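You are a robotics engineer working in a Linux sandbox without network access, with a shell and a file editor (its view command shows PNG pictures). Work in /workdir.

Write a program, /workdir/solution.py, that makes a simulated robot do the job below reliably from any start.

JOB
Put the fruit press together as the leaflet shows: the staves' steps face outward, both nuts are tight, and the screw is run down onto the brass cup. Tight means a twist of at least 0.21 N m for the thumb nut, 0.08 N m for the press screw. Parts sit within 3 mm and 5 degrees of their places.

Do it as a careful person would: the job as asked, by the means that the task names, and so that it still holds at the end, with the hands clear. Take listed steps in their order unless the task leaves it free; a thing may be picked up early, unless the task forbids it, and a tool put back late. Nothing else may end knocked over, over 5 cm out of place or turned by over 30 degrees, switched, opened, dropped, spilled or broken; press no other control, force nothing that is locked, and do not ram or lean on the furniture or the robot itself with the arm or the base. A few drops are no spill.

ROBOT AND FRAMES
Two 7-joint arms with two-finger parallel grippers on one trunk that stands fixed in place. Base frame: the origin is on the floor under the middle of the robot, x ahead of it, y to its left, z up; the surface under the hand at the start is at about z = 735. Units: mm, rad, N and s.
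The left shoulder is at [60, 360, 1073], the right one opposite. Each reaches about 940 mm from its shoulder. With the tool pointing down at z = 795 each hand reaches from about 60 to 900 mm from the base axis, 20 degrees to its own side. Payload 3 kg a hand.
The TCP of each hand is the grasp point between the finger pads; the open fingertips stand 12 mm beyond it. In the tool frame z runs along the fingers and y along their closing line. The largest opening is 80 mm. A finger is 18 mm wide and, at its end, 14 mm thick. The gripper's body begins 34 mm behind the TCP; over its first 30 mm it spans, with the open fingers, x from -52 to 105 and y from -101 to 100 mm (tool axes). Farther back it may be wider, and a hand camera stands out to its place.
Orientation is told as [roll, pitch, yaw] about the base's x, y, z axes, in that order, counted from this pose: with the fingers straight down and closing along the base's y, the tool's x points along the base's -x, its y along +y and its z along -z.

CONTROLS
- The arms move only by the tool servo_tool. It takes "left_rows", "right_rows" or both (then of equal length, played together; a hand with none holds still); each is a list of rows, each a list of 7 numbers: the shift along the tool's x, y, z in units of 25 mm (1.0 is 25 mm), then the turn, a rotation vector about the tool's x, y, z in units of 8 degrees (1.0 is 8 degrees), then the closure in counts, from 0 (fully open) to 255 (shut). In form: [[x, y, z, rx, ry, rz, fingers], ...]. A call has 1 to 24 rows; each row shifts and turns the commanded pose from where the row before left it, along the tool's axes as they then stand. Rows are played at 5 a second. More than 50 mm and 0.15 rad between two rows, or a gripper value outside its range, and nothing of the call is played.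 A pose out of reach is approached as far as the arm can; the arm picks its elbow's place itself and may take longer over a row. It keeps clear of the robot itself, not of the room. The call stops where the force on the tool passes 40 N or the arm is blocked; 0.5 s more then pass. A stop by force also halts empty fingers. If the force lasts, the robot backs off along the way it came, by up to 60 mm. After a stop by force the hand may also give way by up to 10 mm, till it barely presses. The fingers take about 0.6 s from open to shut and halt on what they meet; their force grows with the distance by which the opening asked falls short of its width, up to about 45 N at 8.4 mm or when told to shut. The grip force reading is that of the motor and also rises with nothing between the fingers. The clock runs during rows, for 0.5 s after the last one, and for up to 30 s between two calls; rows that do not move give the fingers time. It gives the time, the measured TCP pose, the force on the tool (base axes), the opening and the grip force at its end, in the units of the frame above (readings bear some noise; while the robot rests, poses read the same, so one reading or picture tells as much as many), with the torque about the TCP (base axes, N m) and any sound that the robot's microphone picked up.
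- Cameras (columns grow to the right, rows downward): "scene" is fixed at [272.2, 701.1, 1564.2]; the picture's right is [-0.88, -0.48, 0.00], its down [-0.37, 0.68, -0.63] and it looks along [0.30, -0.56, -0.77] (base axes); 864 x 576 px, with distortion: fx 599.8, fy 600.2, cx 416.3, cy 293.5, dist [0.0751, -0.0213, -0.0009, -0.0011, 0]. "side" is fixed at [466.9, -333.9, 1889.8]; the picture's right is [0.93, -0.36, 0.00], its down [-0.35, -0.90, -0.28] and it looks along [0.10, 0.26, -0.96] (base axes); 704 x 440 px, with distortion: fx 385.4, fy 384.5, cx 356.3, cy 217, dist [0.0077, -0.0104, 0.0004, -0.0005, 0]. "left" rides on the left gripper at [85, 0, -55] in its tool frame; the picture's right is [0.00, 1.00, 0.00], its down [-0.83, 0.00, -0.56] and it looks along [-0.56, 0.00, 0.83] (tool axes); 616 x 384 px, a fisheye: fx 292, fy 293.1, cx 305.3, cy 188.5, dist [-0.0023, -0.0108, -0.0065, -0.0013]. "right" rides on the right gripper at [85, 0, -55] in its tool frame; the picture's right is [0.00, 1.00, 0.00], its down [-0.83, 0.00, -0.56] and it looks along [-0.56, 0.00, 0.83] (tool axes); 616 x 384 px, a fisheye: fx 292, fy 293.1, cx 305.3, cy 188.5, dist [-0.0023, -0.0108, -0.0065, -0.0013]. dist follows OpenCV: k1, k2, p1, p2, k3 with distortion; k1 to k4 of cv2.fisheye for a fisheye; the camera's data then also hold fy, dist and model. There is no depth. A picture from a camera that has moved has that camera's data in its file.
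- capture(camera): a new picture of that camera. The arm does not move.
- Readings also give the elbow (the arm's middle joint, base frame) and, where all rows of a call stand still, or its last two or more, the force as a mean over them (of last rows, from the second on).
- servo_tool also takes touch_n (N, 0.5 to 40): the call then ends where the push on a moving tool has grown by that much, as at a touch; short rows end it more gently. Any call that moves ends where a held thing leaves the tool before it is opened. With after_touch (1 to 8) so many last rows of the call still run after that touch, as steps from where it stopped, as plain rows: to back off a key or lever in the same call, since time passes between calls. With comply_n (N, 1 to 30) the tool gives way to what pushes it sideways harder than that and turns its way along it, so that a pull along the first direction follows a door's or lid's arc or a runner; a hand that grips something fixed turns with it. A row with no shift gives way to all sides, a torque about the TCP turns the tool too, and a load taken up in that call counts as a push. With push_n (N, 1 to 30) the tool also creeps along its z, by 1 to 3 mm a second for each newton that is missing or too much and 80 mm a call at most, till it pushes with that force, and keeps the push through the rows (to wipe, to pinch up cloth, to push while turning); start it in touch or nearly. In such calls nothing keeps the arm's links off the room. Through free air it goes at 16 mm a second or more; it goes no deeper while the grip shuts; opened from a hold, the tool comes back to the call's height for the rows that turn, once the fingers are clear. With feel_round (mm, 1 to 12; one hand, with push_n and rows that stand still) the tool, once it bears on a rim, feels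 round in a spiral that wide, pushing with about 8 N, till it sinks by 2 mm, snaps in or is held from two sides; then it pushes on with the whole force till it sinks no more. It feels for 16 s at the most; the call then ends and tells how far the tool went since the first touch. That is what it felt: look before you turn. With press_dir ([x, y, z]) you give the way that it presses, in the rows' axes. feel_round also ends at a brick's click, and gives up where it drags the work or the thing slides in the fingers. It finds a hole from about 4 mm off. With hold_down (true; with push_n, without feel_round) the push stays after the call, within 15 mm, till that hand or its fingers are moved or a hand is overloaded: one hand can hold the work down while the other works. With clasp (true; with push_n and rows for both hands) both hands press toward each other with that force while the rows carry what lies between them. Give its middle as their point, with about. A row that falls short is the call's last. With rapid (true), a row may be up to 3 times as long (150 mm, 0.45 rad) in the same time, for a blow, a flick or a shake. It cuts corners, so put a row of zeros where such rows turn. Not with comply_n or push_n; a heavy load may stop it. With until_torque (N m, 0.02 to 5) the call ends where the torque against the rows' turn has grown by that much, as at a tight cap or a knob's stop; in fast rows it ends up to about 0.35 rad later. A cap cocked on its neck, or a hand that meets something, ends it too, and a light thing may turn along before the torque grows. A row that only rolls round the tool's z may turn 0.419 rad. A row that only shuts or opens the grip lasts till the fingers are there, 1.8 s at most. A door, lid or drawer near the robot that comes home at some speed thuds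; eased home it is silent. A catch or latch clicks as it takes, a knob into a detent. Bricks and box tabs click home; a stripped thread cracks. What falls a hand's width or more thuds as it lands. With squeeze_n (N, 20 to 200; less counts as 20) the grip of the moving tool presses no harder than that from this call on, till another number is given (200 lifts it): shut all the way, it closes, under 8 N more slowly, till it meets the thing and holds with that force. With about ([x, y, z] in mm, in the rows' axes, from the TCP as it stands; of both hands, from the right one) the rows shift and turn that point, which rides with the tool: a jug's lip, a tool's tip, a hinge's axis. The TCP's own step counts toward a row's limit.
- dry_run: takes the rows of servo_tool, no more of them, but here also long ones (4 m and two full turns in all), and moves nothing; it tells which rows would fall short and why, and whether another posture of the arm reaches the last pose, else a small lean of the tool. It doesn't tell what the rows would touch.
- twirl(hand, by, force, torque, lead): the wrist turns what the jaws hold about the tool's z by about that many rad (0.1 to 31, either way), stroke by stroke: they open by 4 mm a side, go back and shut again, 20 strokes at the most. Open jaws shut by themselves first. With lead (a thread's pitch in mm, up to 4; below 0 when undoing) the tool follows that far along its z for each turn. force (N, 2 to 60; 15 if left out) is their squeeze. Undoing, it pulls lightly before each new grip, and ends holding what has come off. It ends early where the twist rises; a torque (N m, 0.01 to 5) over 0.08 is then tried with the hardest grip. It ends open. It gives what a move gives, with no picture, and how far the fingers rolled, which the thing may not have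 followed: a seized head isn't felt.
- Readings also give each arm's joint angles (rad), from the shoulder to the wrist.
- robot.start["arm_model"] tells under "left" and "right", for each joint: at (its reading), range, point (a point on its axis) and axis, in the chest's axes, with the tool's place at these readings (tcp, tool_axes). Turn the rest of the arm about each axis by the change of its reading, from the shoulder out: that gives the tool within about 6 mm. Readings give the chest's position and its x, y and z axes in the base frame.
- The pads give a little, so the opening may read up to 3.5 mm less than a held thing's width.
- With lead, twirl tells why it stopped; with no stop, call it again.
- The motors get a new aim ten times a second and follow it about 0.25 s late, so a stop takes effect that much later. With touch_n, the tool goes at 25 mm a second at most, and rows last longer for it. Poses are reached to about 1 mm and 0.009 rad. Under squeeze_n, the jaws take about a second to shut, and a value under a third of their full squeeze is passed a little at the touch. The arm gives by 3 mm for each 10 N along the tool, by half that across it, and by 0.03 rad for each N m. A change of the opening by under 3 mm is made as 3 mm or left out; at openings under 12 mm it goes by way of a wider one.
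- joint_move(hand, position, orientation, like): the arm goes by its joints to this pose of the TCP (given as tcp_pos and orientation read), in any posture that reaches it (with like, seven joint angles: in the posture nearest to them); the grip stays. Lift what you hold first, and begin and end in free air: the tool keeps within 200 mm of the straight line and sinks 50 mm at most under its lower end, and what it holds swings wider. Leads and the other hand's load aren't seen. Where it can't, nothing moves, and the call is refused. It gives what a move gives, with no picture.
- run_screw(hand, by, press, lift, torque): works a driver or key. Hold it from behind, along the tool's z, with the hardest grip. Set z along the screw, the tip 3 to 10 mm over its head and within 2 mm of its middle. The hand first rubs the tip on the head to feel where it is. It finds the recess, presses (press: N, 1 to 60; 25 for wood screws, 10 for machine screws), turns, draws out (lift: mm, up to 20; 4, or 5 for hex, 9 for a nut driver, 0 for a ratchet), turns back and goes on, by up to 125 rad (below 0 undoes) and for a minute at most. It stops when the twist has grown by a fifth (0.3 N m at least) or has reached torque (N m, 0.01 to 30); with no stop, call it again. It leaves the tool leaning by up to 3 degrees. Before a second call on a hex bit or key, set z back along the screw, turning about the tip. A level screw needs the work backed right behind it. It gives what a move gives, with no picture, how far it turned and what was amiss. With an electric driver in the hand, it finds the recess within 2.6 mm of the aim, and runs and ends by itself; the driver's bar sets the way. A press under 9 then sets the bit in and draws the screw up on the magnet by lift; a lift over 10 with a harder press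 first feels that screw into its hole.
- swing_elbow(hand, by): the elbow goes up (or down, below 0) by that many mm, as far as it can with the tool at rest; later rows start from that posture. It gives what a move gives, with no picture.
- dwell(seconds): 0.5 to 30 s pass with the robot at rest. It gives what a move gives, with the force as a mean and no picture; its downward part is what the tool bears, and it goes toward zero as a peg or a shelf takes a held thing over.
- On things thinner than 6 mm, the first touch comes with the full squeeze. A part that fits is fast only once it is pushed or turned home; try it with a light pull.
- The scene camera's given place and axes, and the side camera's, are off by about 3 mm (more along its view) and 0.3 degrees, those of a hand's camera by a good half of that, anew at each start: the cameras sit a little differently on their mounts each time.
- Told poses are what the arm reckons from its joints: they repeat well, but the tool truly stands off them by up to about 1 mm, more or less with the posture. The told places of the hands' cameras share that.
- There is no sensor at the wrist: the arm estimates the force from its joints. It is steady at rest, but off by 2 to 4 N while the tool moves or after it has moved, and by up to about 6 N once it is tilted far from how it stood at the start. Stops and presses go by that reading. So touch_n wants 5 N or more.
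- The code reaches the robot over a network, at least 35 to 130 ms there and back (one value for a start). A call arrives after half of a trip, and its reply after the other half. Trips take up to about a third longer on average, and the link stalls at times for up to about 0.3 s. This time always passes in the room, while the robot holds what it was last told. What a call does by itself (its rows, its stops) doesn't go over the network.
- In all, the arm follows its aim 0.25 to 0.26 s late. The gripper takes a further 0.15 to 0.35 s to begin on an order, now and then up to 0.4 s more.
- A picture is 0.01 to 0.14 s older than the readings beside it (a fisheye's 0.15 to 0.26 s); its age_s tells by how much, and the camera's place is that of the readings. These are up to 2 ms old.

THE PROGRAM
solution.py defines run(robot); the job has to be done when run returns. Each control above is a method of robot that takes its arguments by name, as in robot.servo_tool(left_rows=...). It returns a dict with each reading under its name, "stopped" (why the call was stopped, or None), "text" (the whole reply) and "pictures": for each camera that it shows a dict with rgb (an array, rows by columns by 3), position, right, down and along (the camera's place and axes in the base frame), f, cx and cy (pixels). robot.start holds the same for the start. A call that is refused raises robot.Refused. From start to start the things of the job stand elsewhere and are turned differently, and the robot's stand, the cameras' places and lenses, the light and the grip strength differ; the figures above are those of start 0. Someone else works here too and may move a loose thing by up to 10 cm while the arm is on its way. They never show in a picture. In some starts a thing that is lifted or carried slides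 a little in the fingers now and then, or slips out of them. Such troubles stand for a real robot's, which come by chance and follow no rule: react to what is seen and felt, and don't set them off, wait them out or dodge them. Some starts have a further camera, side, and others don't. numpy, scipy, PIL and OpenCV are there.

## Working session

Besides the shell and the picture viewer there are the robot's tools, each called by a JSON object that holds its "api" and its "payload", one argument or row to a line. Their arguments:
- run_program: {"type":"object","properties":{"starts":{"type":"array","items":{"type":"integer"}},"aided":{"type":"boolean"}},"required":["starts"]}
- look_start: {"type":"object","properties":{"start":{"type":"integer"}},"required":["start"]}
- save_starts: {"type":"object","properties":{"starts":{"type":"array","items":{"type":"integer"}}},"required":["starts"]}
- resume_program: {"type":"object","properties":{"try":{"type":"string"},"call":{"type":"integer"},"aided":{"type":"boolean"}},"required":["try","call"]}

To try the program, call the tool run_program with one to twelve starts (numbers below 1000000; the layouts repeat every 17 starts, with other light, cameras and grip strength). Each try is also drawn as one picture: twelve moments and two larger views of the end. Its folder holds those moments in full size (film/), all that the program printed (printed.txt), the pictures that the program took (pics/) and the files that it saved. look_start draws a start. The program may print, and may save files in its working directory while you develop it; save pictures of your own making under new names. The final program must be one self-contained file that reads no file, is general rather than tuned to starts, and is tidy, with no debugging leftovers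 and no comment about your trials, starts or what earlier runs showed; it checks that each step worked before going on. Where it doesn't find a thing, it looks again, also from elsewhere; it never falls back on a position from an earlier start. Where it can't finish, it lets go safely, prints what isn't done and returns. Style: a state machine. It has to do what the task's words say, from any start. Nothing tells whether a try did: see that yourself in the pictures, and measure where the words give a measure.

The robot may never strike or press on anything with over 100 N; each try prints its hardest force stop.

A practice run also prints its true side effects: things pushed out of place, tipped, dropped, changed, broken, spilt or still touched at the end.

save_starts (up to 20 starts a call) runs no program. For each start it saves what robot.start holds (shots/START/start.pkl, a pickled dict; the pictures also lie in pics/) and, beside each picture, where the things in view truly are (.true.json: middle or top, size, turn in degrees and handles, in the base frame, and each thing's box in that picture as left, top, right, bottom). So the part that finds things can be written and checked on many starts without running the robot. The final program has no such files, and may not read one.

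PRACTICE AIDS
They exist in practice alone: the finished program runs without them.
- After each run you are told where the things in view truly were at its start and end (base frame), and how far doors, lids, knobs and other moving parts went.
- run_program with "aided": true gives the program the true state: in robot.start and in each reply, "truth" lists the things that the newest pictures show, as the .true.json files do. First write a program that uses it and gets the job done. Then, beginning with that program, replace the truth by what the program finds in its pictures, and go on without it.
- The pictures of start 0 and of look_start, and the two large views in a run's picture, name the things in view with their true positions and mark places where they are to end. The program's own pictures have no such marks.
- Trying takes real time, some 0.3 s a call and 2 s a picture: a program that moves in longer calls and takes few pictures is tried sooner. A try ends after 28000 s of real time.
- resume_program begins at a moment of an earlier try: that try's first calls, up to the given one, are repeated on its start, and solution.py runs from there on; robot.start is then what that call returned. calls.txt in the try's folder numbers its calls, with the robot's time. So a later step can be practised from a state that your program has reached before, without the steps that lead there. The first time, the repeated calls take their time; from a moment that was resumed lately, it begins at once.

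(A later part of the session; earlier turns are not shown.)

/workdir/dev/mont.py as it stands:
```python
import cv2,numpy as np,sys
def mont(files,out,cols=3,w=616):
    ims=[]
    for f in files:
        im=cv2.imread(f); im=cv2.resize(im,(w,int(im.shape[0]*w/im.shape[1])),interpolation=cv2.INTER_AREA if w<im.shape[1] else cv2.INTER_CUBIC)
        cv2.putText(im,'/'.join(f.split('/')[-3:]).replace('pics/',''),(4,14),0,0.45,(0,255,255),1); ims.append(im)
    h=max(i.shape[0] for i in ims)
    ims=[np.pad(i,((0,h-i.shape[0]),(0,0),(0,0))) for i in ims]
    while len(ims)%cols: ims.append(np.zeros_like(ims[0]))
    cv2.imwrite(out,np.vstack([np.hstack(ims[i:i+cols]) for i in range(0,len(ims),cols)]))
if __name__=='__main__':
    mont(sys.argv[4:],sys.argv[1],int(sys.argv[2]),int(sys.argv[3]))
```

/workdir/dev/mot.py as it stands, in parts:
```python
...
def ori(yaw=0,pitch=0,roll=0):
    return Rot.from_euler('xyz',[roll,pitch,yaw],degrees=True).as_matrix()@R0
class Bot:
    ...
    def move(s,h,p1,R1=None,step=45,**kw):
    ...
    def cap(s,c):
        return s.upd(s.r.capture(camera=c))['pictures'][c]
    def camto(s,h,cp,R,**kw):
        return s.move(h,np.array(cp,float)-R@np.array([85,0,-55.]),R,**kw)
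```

View /workdir/out/a.png

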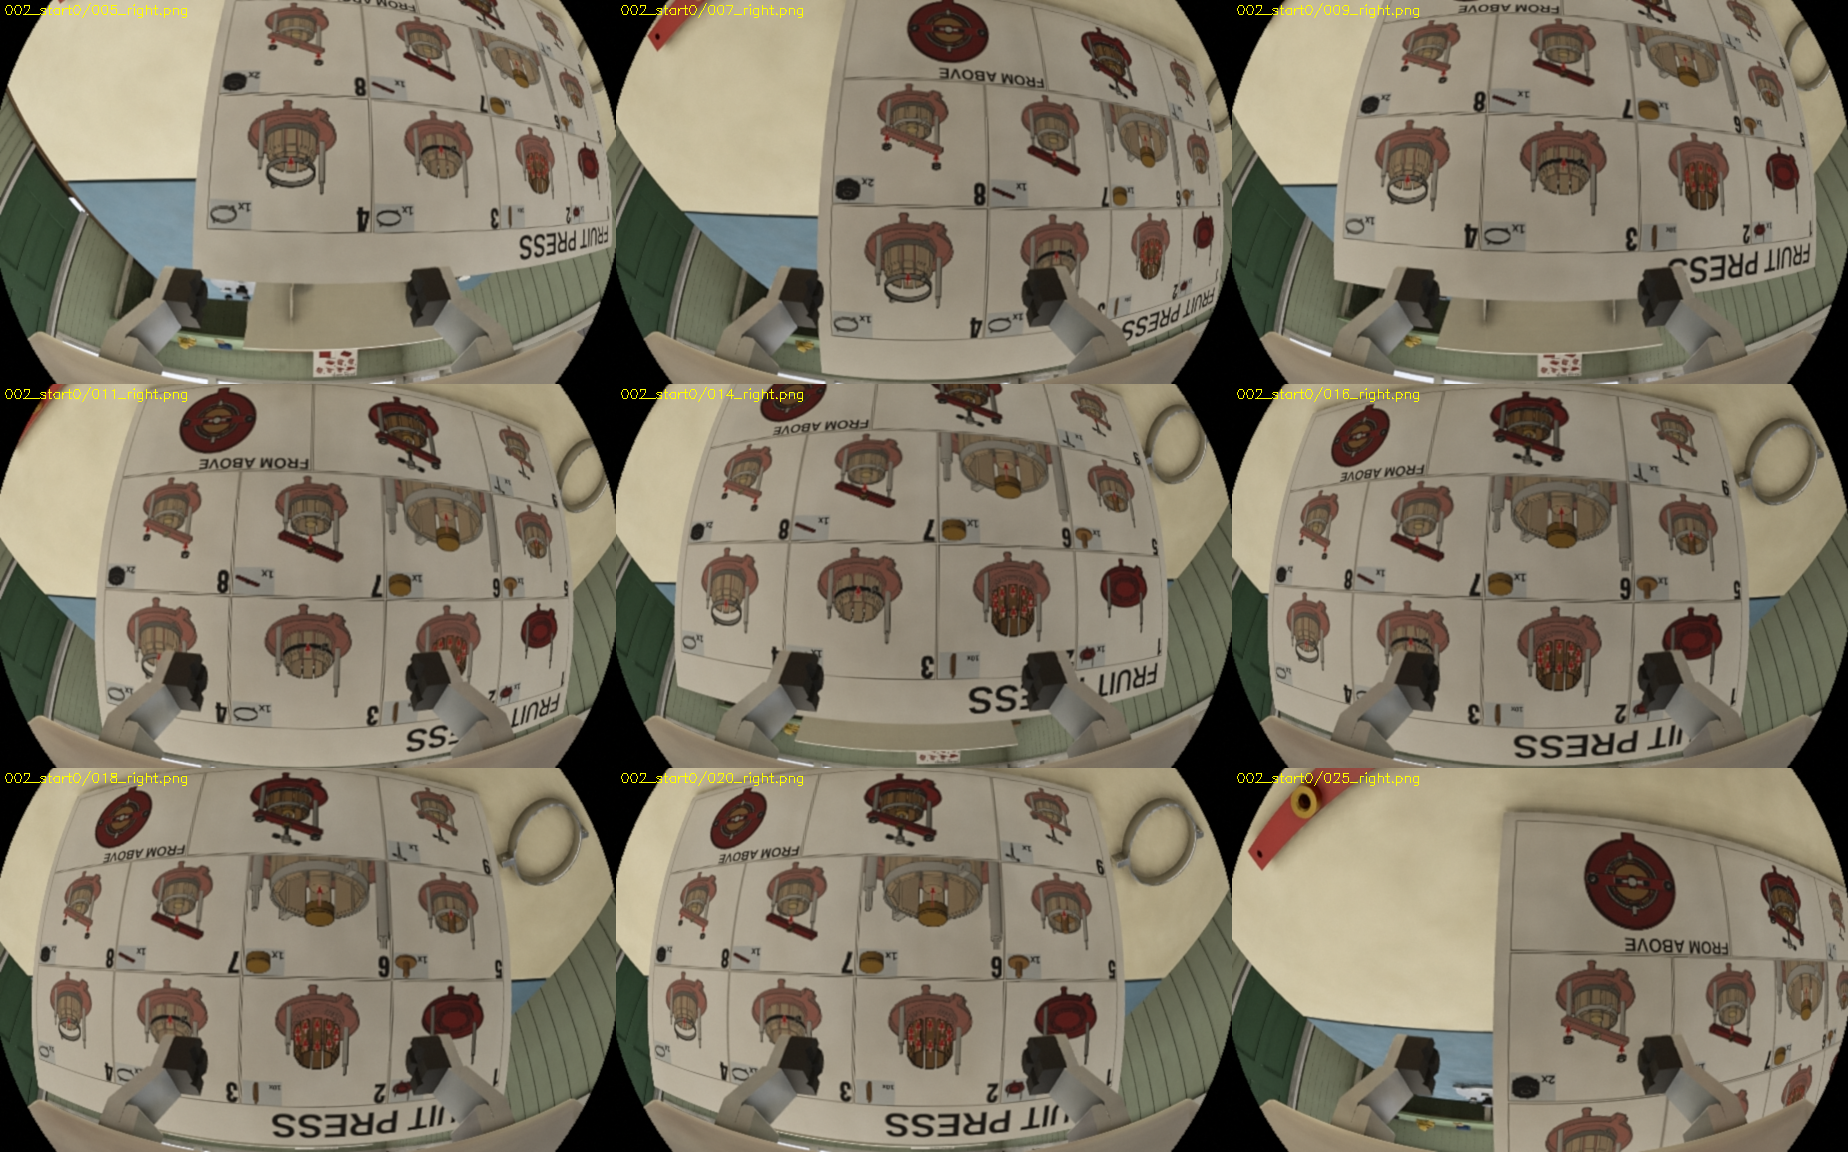

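View /workdir/out/leaf_014.png

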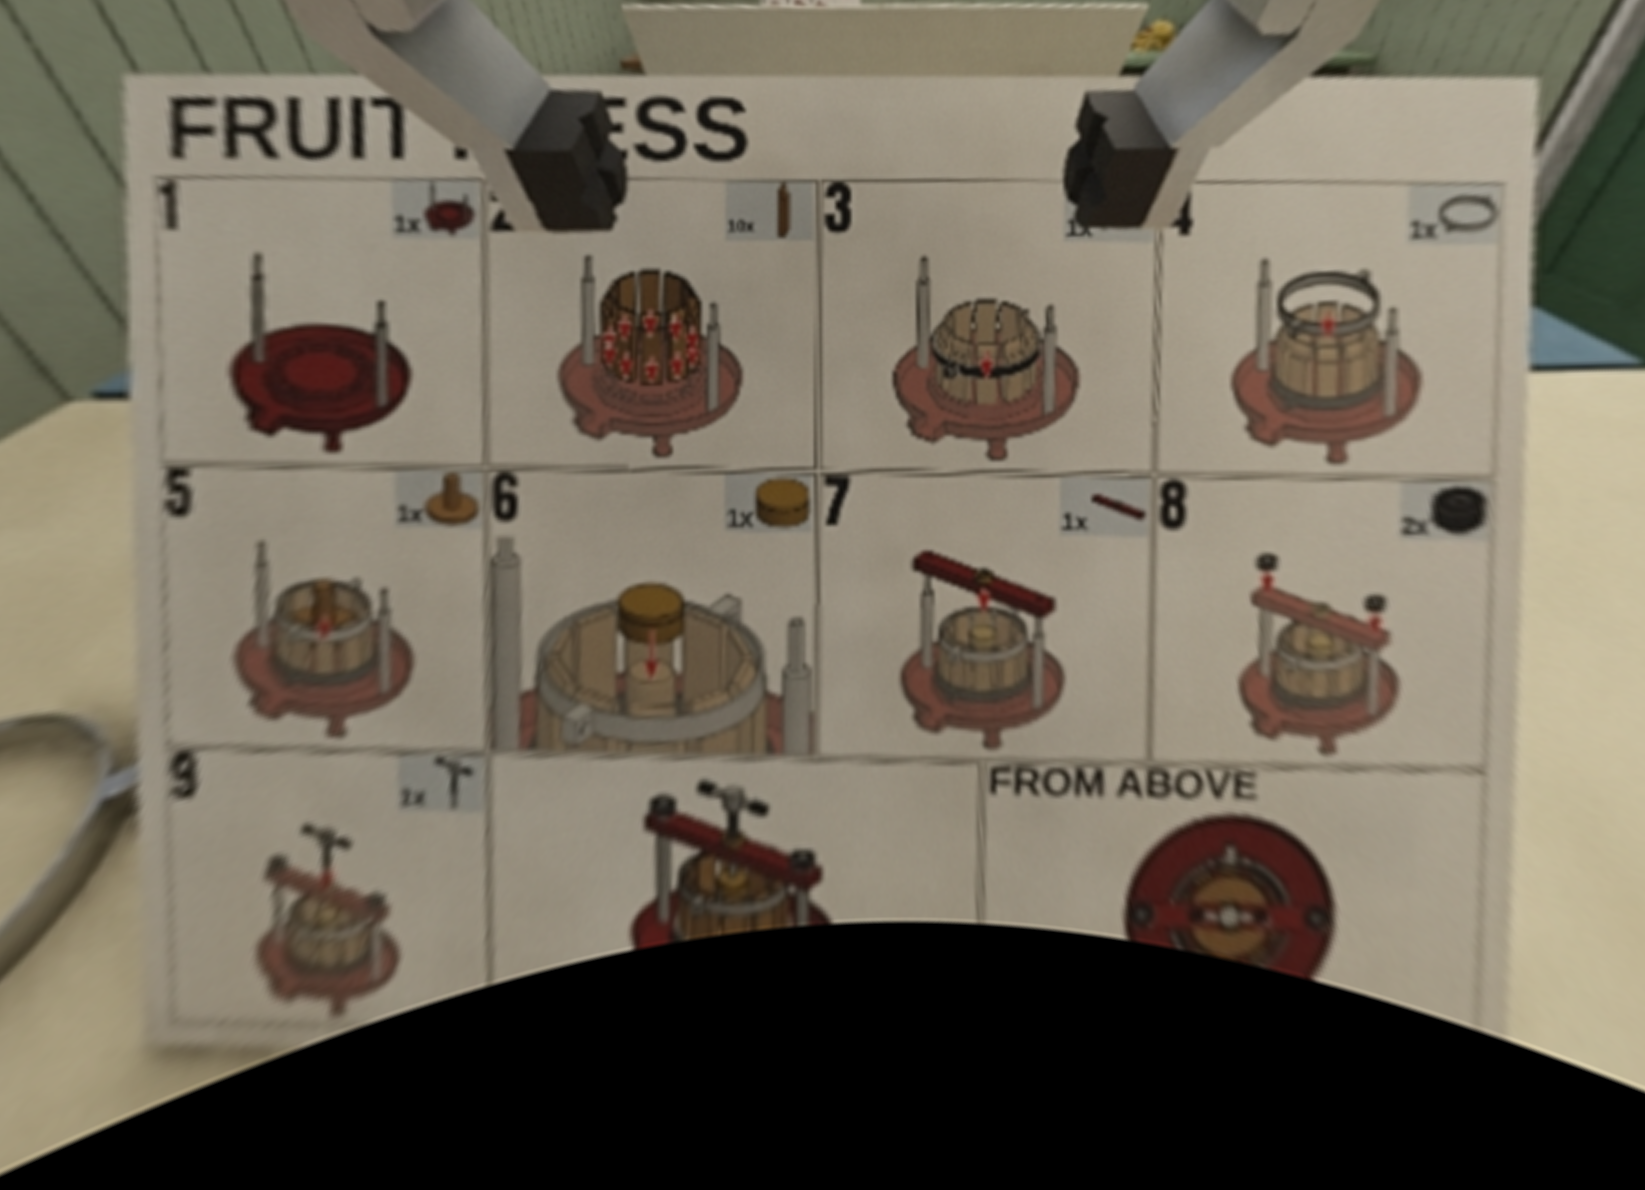

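View /workdir/out/leaf_025.png

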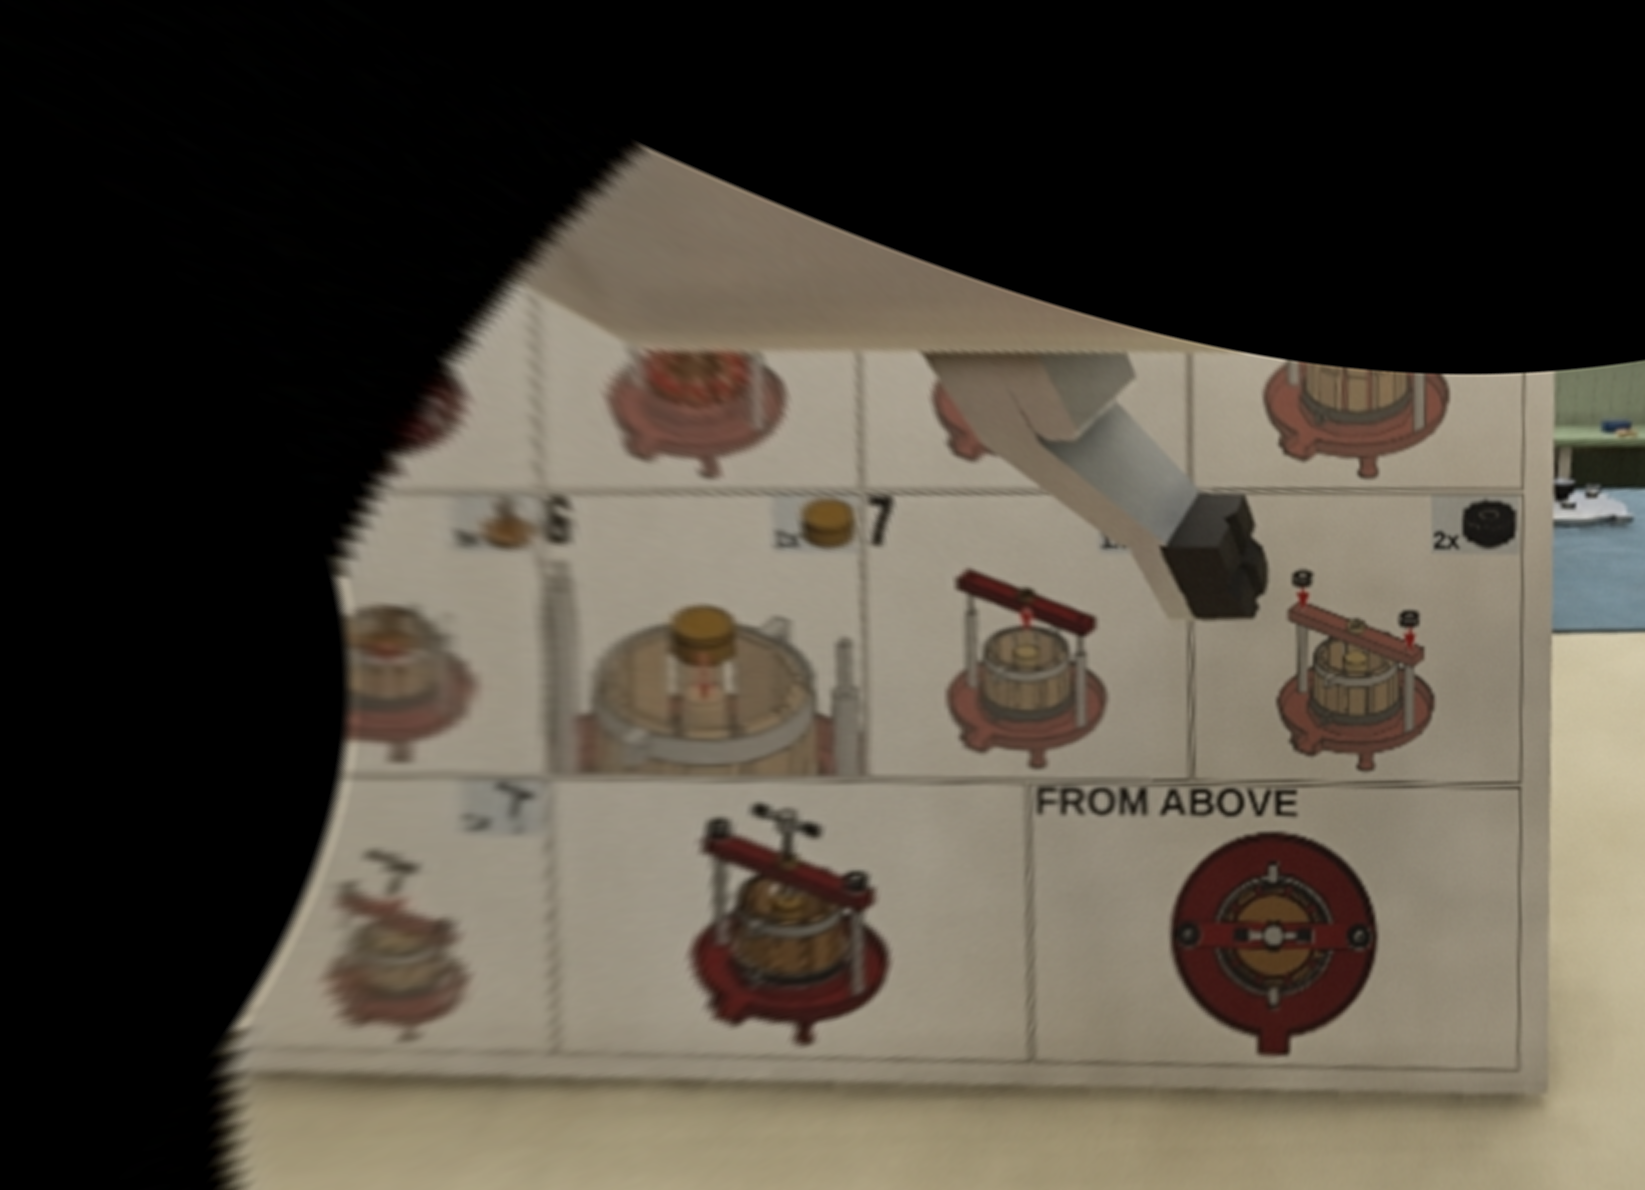

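View /workdir/runs/002_start0/film.png

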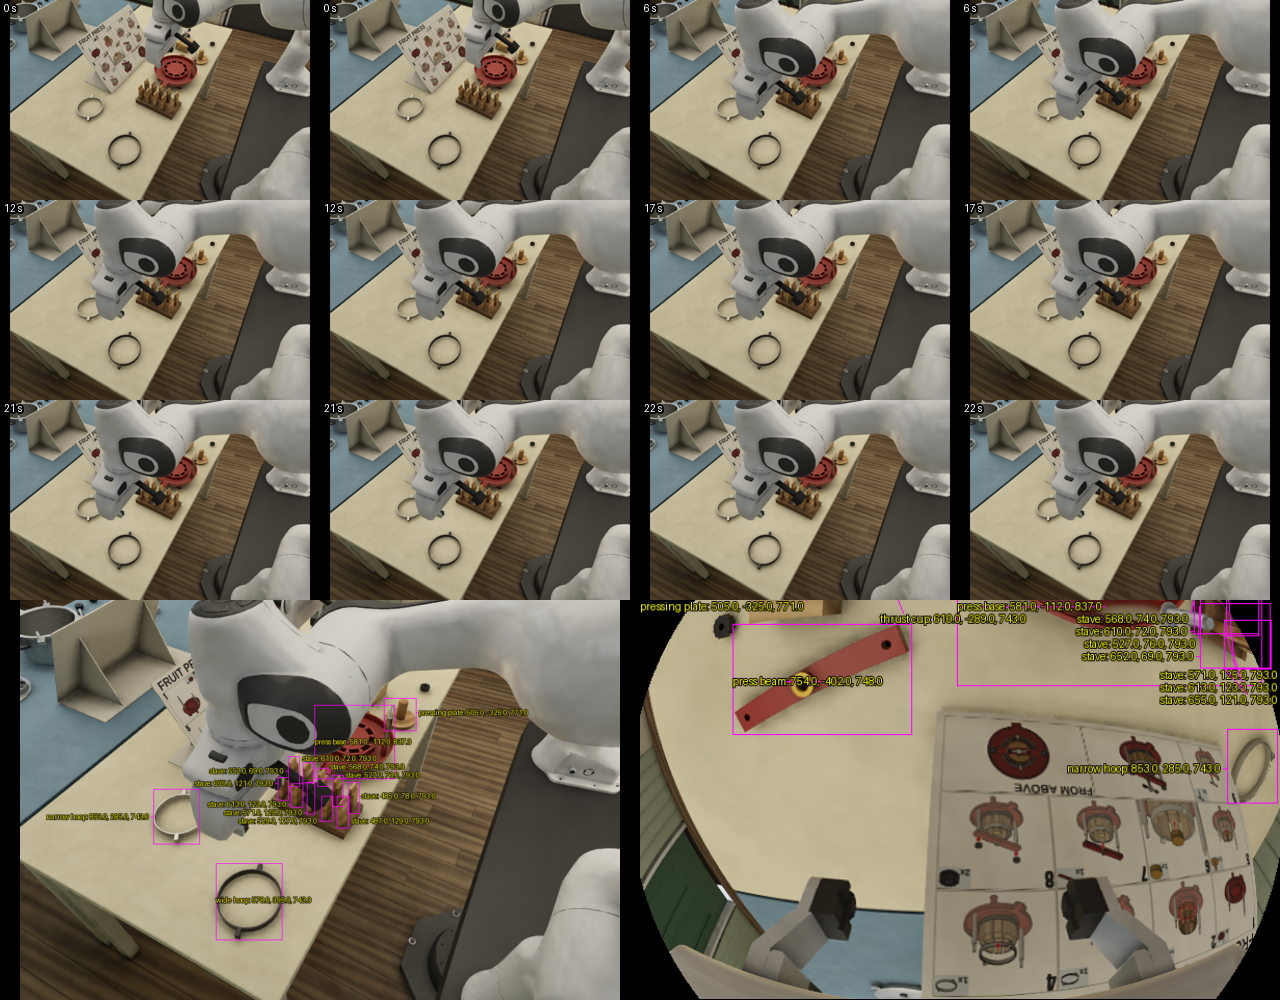

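```bash
cd /workdir; cat dev/mot.py > solution.py; cat >> solution.py <<'E'
def look(b,h,tgt,dist,yaw,pitch=0,safe=None):
    R=ori(yaw,pitch); along=R@np.array([-0.56,0,0.83])
    cp=np.array(tgt,float)-along*dist
    b.camto(h,cp,R); b.cap(h)
def run(robot):
    b=Bot(robot)
    b.move('right',[460,-400,1080])
    h='left'
    for yaw in (0,60,-60,-90):
        look(b,h,[570,100,830],170,yaw)
    look(b,h,[570,125,800],150,-90,-25)
    b.move(h,[570,250,1000],ori(-45))
    look(b,h,[487,103,810],140,0,-25)
    b.move(h,[450,120,1000],ori(0))
    look(b,h,[500,103,830],110,0,0)
    b.move(h,[570,395,1000],ori(0))
    for yaw in (0,60,-60):
        look(b,h,[578,395,743],150,yaw)
    look(b,h,[578,395,743],170,15,-20)
    b.move(h,[700,300,1000],ori(0))
    for yaw in (0,30):
        look(b,h,[853,300,743],180,yaw)
    b.move(h,[500,450,1100],ori(0))
    h='right'
    b.move(h,[580,-112,1080])
    for yaw in (0,45,90,-45):
        look(b,h,[581,-125,790],270,yaw)
    b.move(h,[580,-125,1080],ori(90))
    look(b,h,[581,-125,790],170,90)
    look(b,h,[581,-125,850],170,90)
    b.move(h,[580,-125,1080],ori(90))
    look(b,h,[481,-119,930],110,90)
    b.move(h,[500,-325,1050],ori(0))
    look(b,h,[505,-325,780],150,0)
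    look(b,h,[505,-325,780],150,0,-25)
    b.move(h,[500,-325,950],ori(0))
    b.move(h,[630,-390,950],ori(0))
    look(b,h,[634,-390,820],170,0)
    look(b,h,[634,-390,830],150,0,-25)
    b.move(h,[630,-390,950],ori(45))
    look(b,h,[634,-390,830],140,90,-20)
    b.move(h,[630,-390,950],ori(45))
    b.move(h,[754,-402,950],ori(0))
    look(b,h,[754,-402,750],200,18)
    b.move(h,[754,-402,950],ori(60))
    look(b,h,[754,-402,750],130,90)
    b.move(h,[754,-402,950],ori(60))
    b.move(h,[491,-505,950],ori(0))
    look(b,h,[491,-505,745],110,0)
    look(b,h,[491,-505,745],130,0,-25)
    b.move(h,[491,-505,1050],ori(0))
E
```

```text
(no output)
```

{"api": "run_program", "payload": {
  "starts": [0],
  "aided": true
}}

```text
start 0: the program ran to its end; ended at 99 s after 77 calls; force stops 1, the hardest at 40 N; side effects: none; picture: runs/003_start0/film.png
truly, at the start (base frame, mm): press base middle [581.0, -112.0, 837.0], turned 177.0 degrees; stave middle [487.0, 129.0, 793.0], turned -93.0 degrees; stave middle [485.0, 78.0, 793.0], turned -93.0 degrees; stave middle [529.0, 127.0, 793.0], turned -93.0 degrees; stave middle [527.0, 76.0, 793.0], turned -93.0 degrees; stave middle [571.0, 125.0, 793.0], turned -93.0 degrees; stave middle [568.0, 74.0, 793.0], turned -93.0 degrees; stave middle [613.0, 123.0, 793.0], turned -93.0 degrees; stave middle [610.0, 72.0, 793.0], turned -93.0 degrees; stave middle [655.0, 121.0, 793.0], turned -93.0 degrees; stave middle [652.0, 69.0, 793.0], turned -93.0 degrees; wide hoop middle [578.0, 395.0, 743.0], turned 106.0 degrees; narrow hoop middle [853.0, 285.0, 743.0], turned 122.0 degrees; pressing plate middle [505.0, -325.0, 771.0], turned -95.0 degrees; thrust cup middle [610.0, -289.0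, 743.0], turned -116.0 degrees; press beam middle [754.0, -402.0, 748.0], turned -72.0 degrees
truly, at the end (base frame, mm): press base middle [581.0, -112.0, 837.0], turned 177.0 degrees; stave middle [487.0, 129.0, 793.0], turned -93.0 degrees; stave middle [485.0, 78.0, 793.0], turned -93.0 degrees; stave middle [529.0, 127.0, 793.0], turned -93.0 degrees; stave middle [527.0, 76.0, 793.0], turned -93.0 degrees; stave middle [571.0, 125.0, 793.0], turned -93.0 degrees; stave middle [568.0, 74.0, 793.0], turned -93.0 degrees; stave middle [613.0, 123.0, 793.0], turned -93.0 degrees; stave middle [610.0, 72.0, 793.0], turned -93.0 degrees; stave middle [655.0, 121.0, 793.0], turned -93.0 degrees; stave middle [652.0, 69.0, 793.0], turned -93.0 degrees; wide hoop middle [578.0, 395.0, 743.0], turned 106.0 degrees; narrow hoop middle [853.0, 285.0, 743.0], turned 122.0 degrees; pressing plate middle [505.0, -325.0, 771.0], turned -95.0 degrees; thrust cup middle [610.0, -289.0, 743.0], turned -116.0 degrees; press beam middle [754.0, -402.0, 748.0], turned -72.0 degrees
8, -0.8] q [0.67, 0.215, -0.634, 2.873, -0.29, -0.36, 0.367] []
right t 72.7 to [ 500. -325.  950.] err [-0.3 -0.4 -0.2] [-0.4  0.   0. ] F [0.7, 0.3, 1.3] q [0.648, -0.148, -0.576, 2.564, -0.133, 0.709, 0.178] []
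right t 74.1 to [ 630. -390.  950.] err [ 0.5 -0.7 -1. ] [ 0.57  0.29 -0.29] F [-0.6, 1.7, 1.5] q [0.529, 0.269, -0.602, 2.108, 0.22, 0.827, -0.202] []
right t 74.9 to [ 623.8 -390.   906.1] err [ 0.1 -0.4  0.5] [-0.17 -0.29 -0.12] F [-0.8, 1.2, 0.8] q [0.511, 0.33, -0.571, 2.161, 0.265, 0.712, -0.234] []
right t 76.5 to [ 605.5 -390.   893.4] err [-0.6  0.6 -0. ] [-0.1  -0.21 -0.05] F [2.0, 0.7, 0.8] q [0.264, 0.241, -0.201, 2.454, 0.766, 0.017, -0.684] []
right t 78.7 to [ 630. -390.  950.] err [ 0.5 -0.7 -0.8] [-0.    0.24  0.32] F [1.1, 1.7, 0.0] q [0.398, 0.248, -0.464, 2.112, 0.15, 0.819, -0.949] []
right t 80.8 to [ 634.  -404.7  889.8] err [0.7 0.4 0.2] [-0.    0.11 -0.06] F [0.1, 0.6, 0.3] q [0.066, 0.38, -0.225, 2.056, 0.581, 0.857, -2.135] []
right t 82.9 to [ 630. -390.  950.] err [-1.  -0.5  0.8] [-0.   -0.41 -0.02] F [1.2, 1.1, 1.3] q [0.367, 0.232, -0.429, 2.126, 0.134, 0.799, -0.93] []
right t 84.7 to [ 754. -402.  950.] err [-0.1  0.4 -1.6] [ 0.    0.17 -0.29] F [1.2, 1.6, -0.9] q [0.344, 0.634, -0.503, 1.562, 0.337, 1.037, -0.244] []
right t 86.1 to [ 728.3 -410.3  861. ] err [-0.2  0.2 -0.2] [0.07 0.14 0.39] F [0.7, 2.0, -0.1] q [0.276, 0.672, -0.4, 1.717, 0.339, 0.822, -0.599] []
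right t 88.0 to [ 754. -402.  950.] err [ 0.5 -0.4  0.6] [-0.2   0.11  0.22] F [2.2, 0.6, 1.2] q [0.197, 0.593, -0.316, 1.566, 0.201, 1.018, -1.225] []
right t 89.6 to [ 754.  -389.8  802.9] err [0.4 0.9 0.1] [ 0.23 -0.23 -0.22] F [-0.1, 1.8, 0.5] q [0.11, 0.81, -0.178, 1.588, 0.194, 0.757, -1.723] []
right t 91.1 to [ 754. -402.  950.] err [ 0.3 -0.3  0.2] [ 0.    0.   -0.41] F [0.3, 0.1, -0.7] q [0.187, 0.59, -0.304, 1.569, 0.197, 1.014, -1.213] []
right t 93.4 to [ 491. -505.  950.] err [ 0.7 -1.3  1.1] [0.11 0.   0.29] F [0.5, 0.3, -0.4] q [0.258, -0.105, -0.59, 2.517, -0.086, 0.714, -0.269] []
right t 94.8 to [ 514.4 -505.   781.3] err [-0.2 -0.1 -0.2] [-0.17  0.17  0.  ] F [-0.8, 0.7, 0.3] q [0.124, 0.438, -0.358, 2.428, 0.454, 0.337, -0.635] []
right t 96.7 to [ 479.7 -505.   798.1] err [ 0.2 -0.4  0. ] [-0.16  0.08 -0.07] F [1.5, 1.2, 0.9] q [-1.316, 0.712, 1.068, 2.639, 0.92, -0.52, -1.443] []
right t 99.4 to [ 491. -505. 1050.] err [-2.  -0.6 -0.1] [0.17 0.   0.11] F [-0.4, -0.1, 0.0] q [-0.565, -0.265, 0.229, 2.41, 0.075, 0.991, -0.386] []
```

```bash
cd /workdir; d=$(ls -d runs/* | tail -1); cat $d/printed.txt; ls $d/pics/*.png
```

```text
right t 2.0 to [ 460. -400. 1080.] err [0.6 0.2 0.1] [-0.11 -0.   -0.  ] F [1.0, 0.6, 2.1] q [-0.014, -0.454, -0.079, 2.508, -0.038, 1.086, -0.068] []
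left t 3.6 to [559.8 100.  916.1] err [ 0.6 -0.2  0.7] [0.11 0.   0.11] F [0.3, -0.4, -0.1] q [0.335, 0.262, 0.145, 2.161, -0.058, 0.724, 0.522] []
left t 5.9 to [564.9  91.2 916.1] err [-0.5  0.2 -0.8] [ 0.06  0.1  -0.01] F [0.1, -0.1, -0.8] q [0.473, 0.279, 0.017, 2.135, -0.007, 0.73, 1.541] []
left t 9.6 to [564.9 108.8 916.1] err [-0.7 -0.1  0.9] [ 0.06 -0.1  -0.22] F [-0.8, -2.0, -0.4] q [0.188, 0.265, 0.278, 2.164, -0.11, 0.724, -0.513] []
left t 11.3 to [570.  110.2 916.1] err [ 1.1  0.1 -0.2] [-0.29 -0.23 -0.01] F [0.1, -1.5, -0.4] q [0.115, 0.286, 0.344, 2.149, -0.138, 0.723, -1.023] []
left t 12.8 to [570.  153.5 863.4] err [-0.8 -1.3  0.9] [0.08 0.   0.33] F [0.5, -2.5, 1.4] q [-0.278, 0.382, 0.607, 2.295, 0.482, 0.445, -1.712] []
left t 15.0 to [ 570.  250. 1000.] err [0.5 1.5 0.5] [0.04 0.2  0.02] F [0.7, -2.0, -0.9] q [-0.145, 0.012, 0.354, 2.25, -0.007, 0.885, -0.572] []
left t 17.2 to [467.1 103.  868.3] err [-0.1 -0.3 -1. ] [ 0.16  0.19 -0.16] F [0.1, -0.2, 0.0] q [0.389, 0.164, 0.086, 2.529, -1.302, 0.216, 1.724] []
left t 19.1 to [ 450.  120. 1000.] err [-0.9  0.8  0.2] [-0.23 -0.29  0.11] F [-0.9, -1.3, -0.7] q [0.365, -0.182, 0.187, 2.471, 0.045, 0.843, 0.518] []
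left t 20.5 to [523.4 103.  866.3] err [ 0.4 -0.6  0.2] [0. 0. 0.] F [-0.2, 0.2, 0.1] q [0.344, 0.286, 0.157, 2.292, -0.082, 0.569, 0.565] []
left t 22.8 to [ 570.  395. 1000.] err [ 1.2  0.4 -0.2] [ 0.11 -0.   -0.23] F [0.0, -1.4, -1.3] q [0.002, -0.017, -0.07, 2.286, -0.003, 0.873, -0.072] []
left t 24.4 to [579.  395.  812.5] err [-0.4  0.1  0.6] [-0.23  0.11 -0.11] F [0.5, -0.8, 0.2] q [-0.017, 0.391, -0.045, 2.318, 0.049, 0.436, -0.106] []
left t 26.7 to [578.5 395.9 812.5] err [ 0.3 -0.9 -0.8] [0.3  0.29 0.28] F [0.9, -0.5, 0.0] q [0.206, 0.407, -0.25, 2.313, 0.216, 0.447, 0.833] []
left t 30.4 to [578.5 394.1 812.5] err [-0.4  0.1  0.3] [ 0.15 -0.38 -0.22] F [0.1, 0.0, -0.8] q [-0.234, 0.393, 0.152, 2.325, -0.145, 0.426, -1.012] []
left t 33.1 to [540.3 384.9 820.4] err [0.1 0.9 1. ] [-0.23 -0.18  0.43] F [0.5, 0.6, -0.7] q [0.237, 0.326, -0.195, 2.632, 0.302, -0.152, 0.026] []
left t 35.2 to [ 700.  300. 1000.] err [ 0.1 -2.7 -2.1] [ 0.12  0.4  -0.46] F [-0.1, -0.9, -1.0] q [0.478, 0.387, -0.429, 1.773, 0.183, 1.028, -0.028] []
left t 36.9 to [837.2 300.  837.4] err [0.3 0.7 0.1] [0.   0.11 0.  ] F [2.0, 0.8, -0.8] q [0.25, 1.08, -0.307, 1.011, 0.305, 1.093, -0.042] []
left t 38.4 to [839.3 292.1 837.4] err [ 0.6 -0.7  0.5] [-0.04 -0.16  0.31] F [0.3, 0.8, -1.4] q [0.293, 1.107, -0.374, 0.981, 0.374, 1.11, 0.476] []
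left t 42.1 to [ 500.  450. 1100.] err [ 1.3  1.5 -0.3] [-0.   -0.11 -0.29] F [0.9, -0.6, -0.3] q [0.435, -0.38, -0.581, 2.328, -0.227, 1.143, -0.024] []
right t 44.9 to [ 580. -112. 1080.] err [-0.8 -1.9  0.1] [0.11 0.11 0.  ] F [0.5, 0.8, 1.4] q [0.202, 0.073, 0.246, 1.955, -0.019, 1.114, 0.456] []
right t 47.0 to [ 514.8 -125.   959.1] err [0.5 1.1 0.1] [0.   0.   0.11] F [-0.4, 2.0, 1.4] q [0.22, 0.052, 0.258, 2.321, -0.019, 0.768, 0.49] []
right t 48.9 to [ 534.2 -171.8  959.1] err [ 0.2 -0.2  0.5] [0.   0.   0.09] F [0.8, 1.9, 0.5] q [0.148, 0.044, 0.229, 2.332, -0.016, 0.768, -0.4] []
right t 50.9 to [ 581.  -191.2  959.1] err [-0.4  0.1  0. ] [ 0.    0.23 -0.1 ] F [0.6, 1.8, -0.5] q [0.084, 0.147, 0.234, 2.197, -0.047, 0.805, -1.222] []
right t 55.1 to [534.2 -78.2 959.1] err [ 0.3  0.2 -0.5] [ 0.04 -0.28 -0.38] F [-0.2, 0.1, -1.4] q [0.379, 0.155, 0.161, 2.185, -0.037, 0.799, 1.354] []
right t 59.2 to [ 580. -125. 1080.] err [-0.3  0.2 -0.3] [-0.17  0.11  0.3 ] F [0.4, 1.1, -1.1] q [0.208, 0.066, 0.222, 1.965, -0.019, 1.115, -1.14] []
STOP stopped in row 5 (right hand): the force on the tool passed its limit at 40 N (the readings are from after the stop); the commanded pose is now the measured one
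right t 61.0 to [ 581.  -135.2  876.1] err [ 1.3  1.3 25.5] [ 0.41 -1.72  0.52] F [1.2, 0.0, -0.2] q [0.209, 0.295, 0.201, 2.169, -0.105, 0.654, -1.096] []
right t 61.9 to [ 581.  -135.2  936.1] err [ 0.2  1.1 -0.8] [-0.34  0.69  0.01] F [0.5, 3.1, 0.2] q [0.201, 0.246, 0.213, 2.126, -0.072, 0.789, -1.112] []
right t 63.4 to [ 580. -125. 1080.] err [ 0.5 -1.   0.4] [ 0.11 -0.   -0.1 ] F [2.1, 2.0, 0.6] q [0.194, 0.063, 0.232, 1.967, -0.014, 1.112, -1.136] []
right t 64.8 to [481.  -95.6 966.3] err [ 0.   0.  -0.6] [ 0.11 -0.11 -0.22] F [0.2, 2.0, 0.9] q [0.262, -0.003, 0.298, 2.372, 0.002, 0.771, -1.007] []
right t 68.0 to [ 500. -325. 1050.] err [0.7 1.  1.2] [-0.23  0.11  0.  ] F [1.1, 1.3, -0.7] q [-0.058, -0.295, 0.133, 2.443, 0.042, 0.993, 0.047] []
right t 69.6 to [ 506.  -325.   849.5] err [ 0.7 -0.1  0.2] [-0.11 -0.11  0.17] F [0.1, 0.4, 1.6] q [-0.061, 0.15, 0.131, 2.574, -0.051, 0.421, 0.112] []
right t 71.2 to [ 476.5 -325.   843.4] err [0.2 0.2 0.6] [ 0.26 -0.1   0.24] F [0.8, 0.8, -0.8] q [0.67, 0.215, -0.634, 2.873, -0.29, -0.36, 0.367] []
right t 72.7 to [ 500. -325.  950.] err [-0.3 -0.4 -0.2] [-0.4  0.   0. ] F [0.7, 0.3, 1.3] q [0.648, -0.148, -0.576, 2.564, -0.133, 0.709, 0.178] []
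right t 74.1 to [ 630. -390.  950.] err [ 0.5 -0.7 -1. ] [ 0.57  0.29 -0.29] F [-0.6, 1.7, 1.5] q [0.529, 0.269, -0.602, 2.108, 0.22, 0.827, -0.202] []
right t 74.9 to [ 623.8 -390.   906.1] err [ 0.1 -0.4  0.5] [-0.17 -0.29 -0.12] F [-0.8, 1.2, 0.8] q [0.511, 0.33, -0.571, 2.161, 0.265, 0.712, -0.234] []
right t 76.5 to [ 605.5 -390.   893.4] err [-0.6  0.6 -0. ] [-0.1  -0.21 -0.05] F [2.0, 0.7, 0.8] q [0.264, 0.241, -0.201, 2.454, 0.766, 0.017, -0.684] []
right t 78.7 to [ 630. -390.  950.] err [ 0.5 -0.7 -0.8] [-0.    0.24  0.32] F [1.1, 1.7, 0.0] q [0.398, 0.248, -0.464, 2.112, 0.15, 0.819, -0.949] []
right t 80.8 to [ 634.  -404.7  889.8] err [0.7 0.4 0.2] [-0.    0.11 -0.06] F [0.1, 0.6, 0.3] q [0.066, 0.38, -0.225, 2.056, 0.581, 0.857, -2.135] []
right t 82.9 to [ 630. -390.  950.] err [-1.  -0.5  0.8] [-0.   -0.41 -0.02] F [1.2, 1.1, 1.3] q [0.367, 0.232, -0.429, 2.126, 0.134, 0.799, -0.93] []
right t 84.7 to [ 754. -402.  950.] err [-0.1  0.4 -1.6] [ 0.    0.17 -0.29] F [1.2, 1.6, -0.9] q [0.344, 0.634, -0.503, 1.562, 0.337, 1.037, -0.244] []
right t 86.1 to [ 728.3 -410.3  861. ] err [-0.2  0.2 -0.2] [0.07 0.14 0.39] F [0.7, 2.0, -0.1] q [0.276, 0.672, -0.4, 1.717, 0.339, 0.822, -0.599] []
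right t 88.0 to [ 754. -402.  950.] err [ 0.5 -0.4  0.6] [-0.2   0.11  0.22] F [2.2, 0.6, 1.2] q [0.197, 0.593, -0.316, 1.566, 0.201, 1.018, -1.225] []
right t 89.6 to [ 754.  -389.8  802.9] err [0.4 0.9 0.1] [ 0.23 -0.23 -0.22] F [-0.1, 1.8, 0.5] q [0.11, 0.81, -0.178, 1.588, 0.194, 0.757, -1.723] []
right t 91.1 to [ 754. -402.  950.] err [ 0.3 -0.3  0.2] [ 0.    0.   -0.41] F [0.3, 0.1, -0.7] q [0.187, 0.59, -0.304, 1.569, 0.197, 1.014, -1.213] []
right t 93.4 to [ 491. -505.  950.] err [ 0.7 -1.3  1.1] [0.11 0.   0.29] F [0.5, 0.3, -0.4] q [0.258, -0.105, -0.59, 2.517, -0.086, 0.714, -0.269] []
right t 94.8 to [ 514.4 -505.   781.3] err [-0.2 -0.1 -0.2] [-0.17  0.17  0.  ] F [-0.8, 0.7, 0.3] q [0.124, 0.438, -0.358, 2.428, 0.454, 0.337, -0.635] []
right t 96.7 to [ 479.7 -505.   798.1] err [ 0.2 -0.4  0. ] [-0.16  0.08 -0.07] F [1.5, 1.2, 0.9] q [-1.316, 0.712, 1.068, 2.639, 0.92, -0.52, -1.443] []
right t 99.4 to [ 491. -505. 1050.] err [-2.  -0.6 -0.1] [0.17 0.   0.11] F [-0.4, -0.1, 0.0] q [-0.565, -0.265, 0.229, 2.41, 0.075, 0.991, -0.386] []
runs/003_start0/pics/000_left.png
runs/003_start0/pics/000_right.png
runs/003_start0/pics/000_scene.png
runs/003_start0/pics/000_side.png
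runs/003_start0/pics/003_left.png
runs/003_start0/pics/006_left.png
runs/003_start0/pics/008_left.png
runs/003_start0/pics/011_left.png
runs/003_start0/pics/013_left.png
runs/003_start0/pics/017_left.png
runs/003_start0/pics/020_left.png
runs/003_start0/pics/024_left.png
runs/003_start0/pics/026_left.png
runs/003_start0/pics/029_left.png
runs/003_start0/pics/031_left.png
runs/003_start0/pics/035_left.png
runs/003_start0/pics/037_left.png
runs/003_start0/pics/042_right.png
runs/003_start0/pics/045_right.png
runs/003_start0/pics/047_right.png
runs/003_start0/pics/050_right.png
runs/003_start0/pics/054_right.png
runs/003_start0/pics/056_right.png
runs/003_start0/pics/059_right.png
runs/003_start0/pics/063_right.png
runs/003_start0/pics/065_right.png
runs/003_start0/pics/070_right.png
runs/003_start0/pics/072_right.png
runs/003_start0/pics/076_right.png
runs/003_start0/pics/081_right.png
runs/003_start0/pics/084_right.png
runs/003_start0/pics/089_right.png
runs/003_start0/pics/091_right.png
```

```bash
cd /workdir; d=runs/003_start0/pics; python3 dev/mont.py out/a.png 2 924 $d/0{03,06,08,11}_left.png;  python3 dev/mont.py out/b.png 2 924 $d/0{13,17,20,24}_left.png; python3 dev/mont.py out/c.png 2 924 $d/0{26,31,35,37}_left.png
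```

```text
(no output)
```

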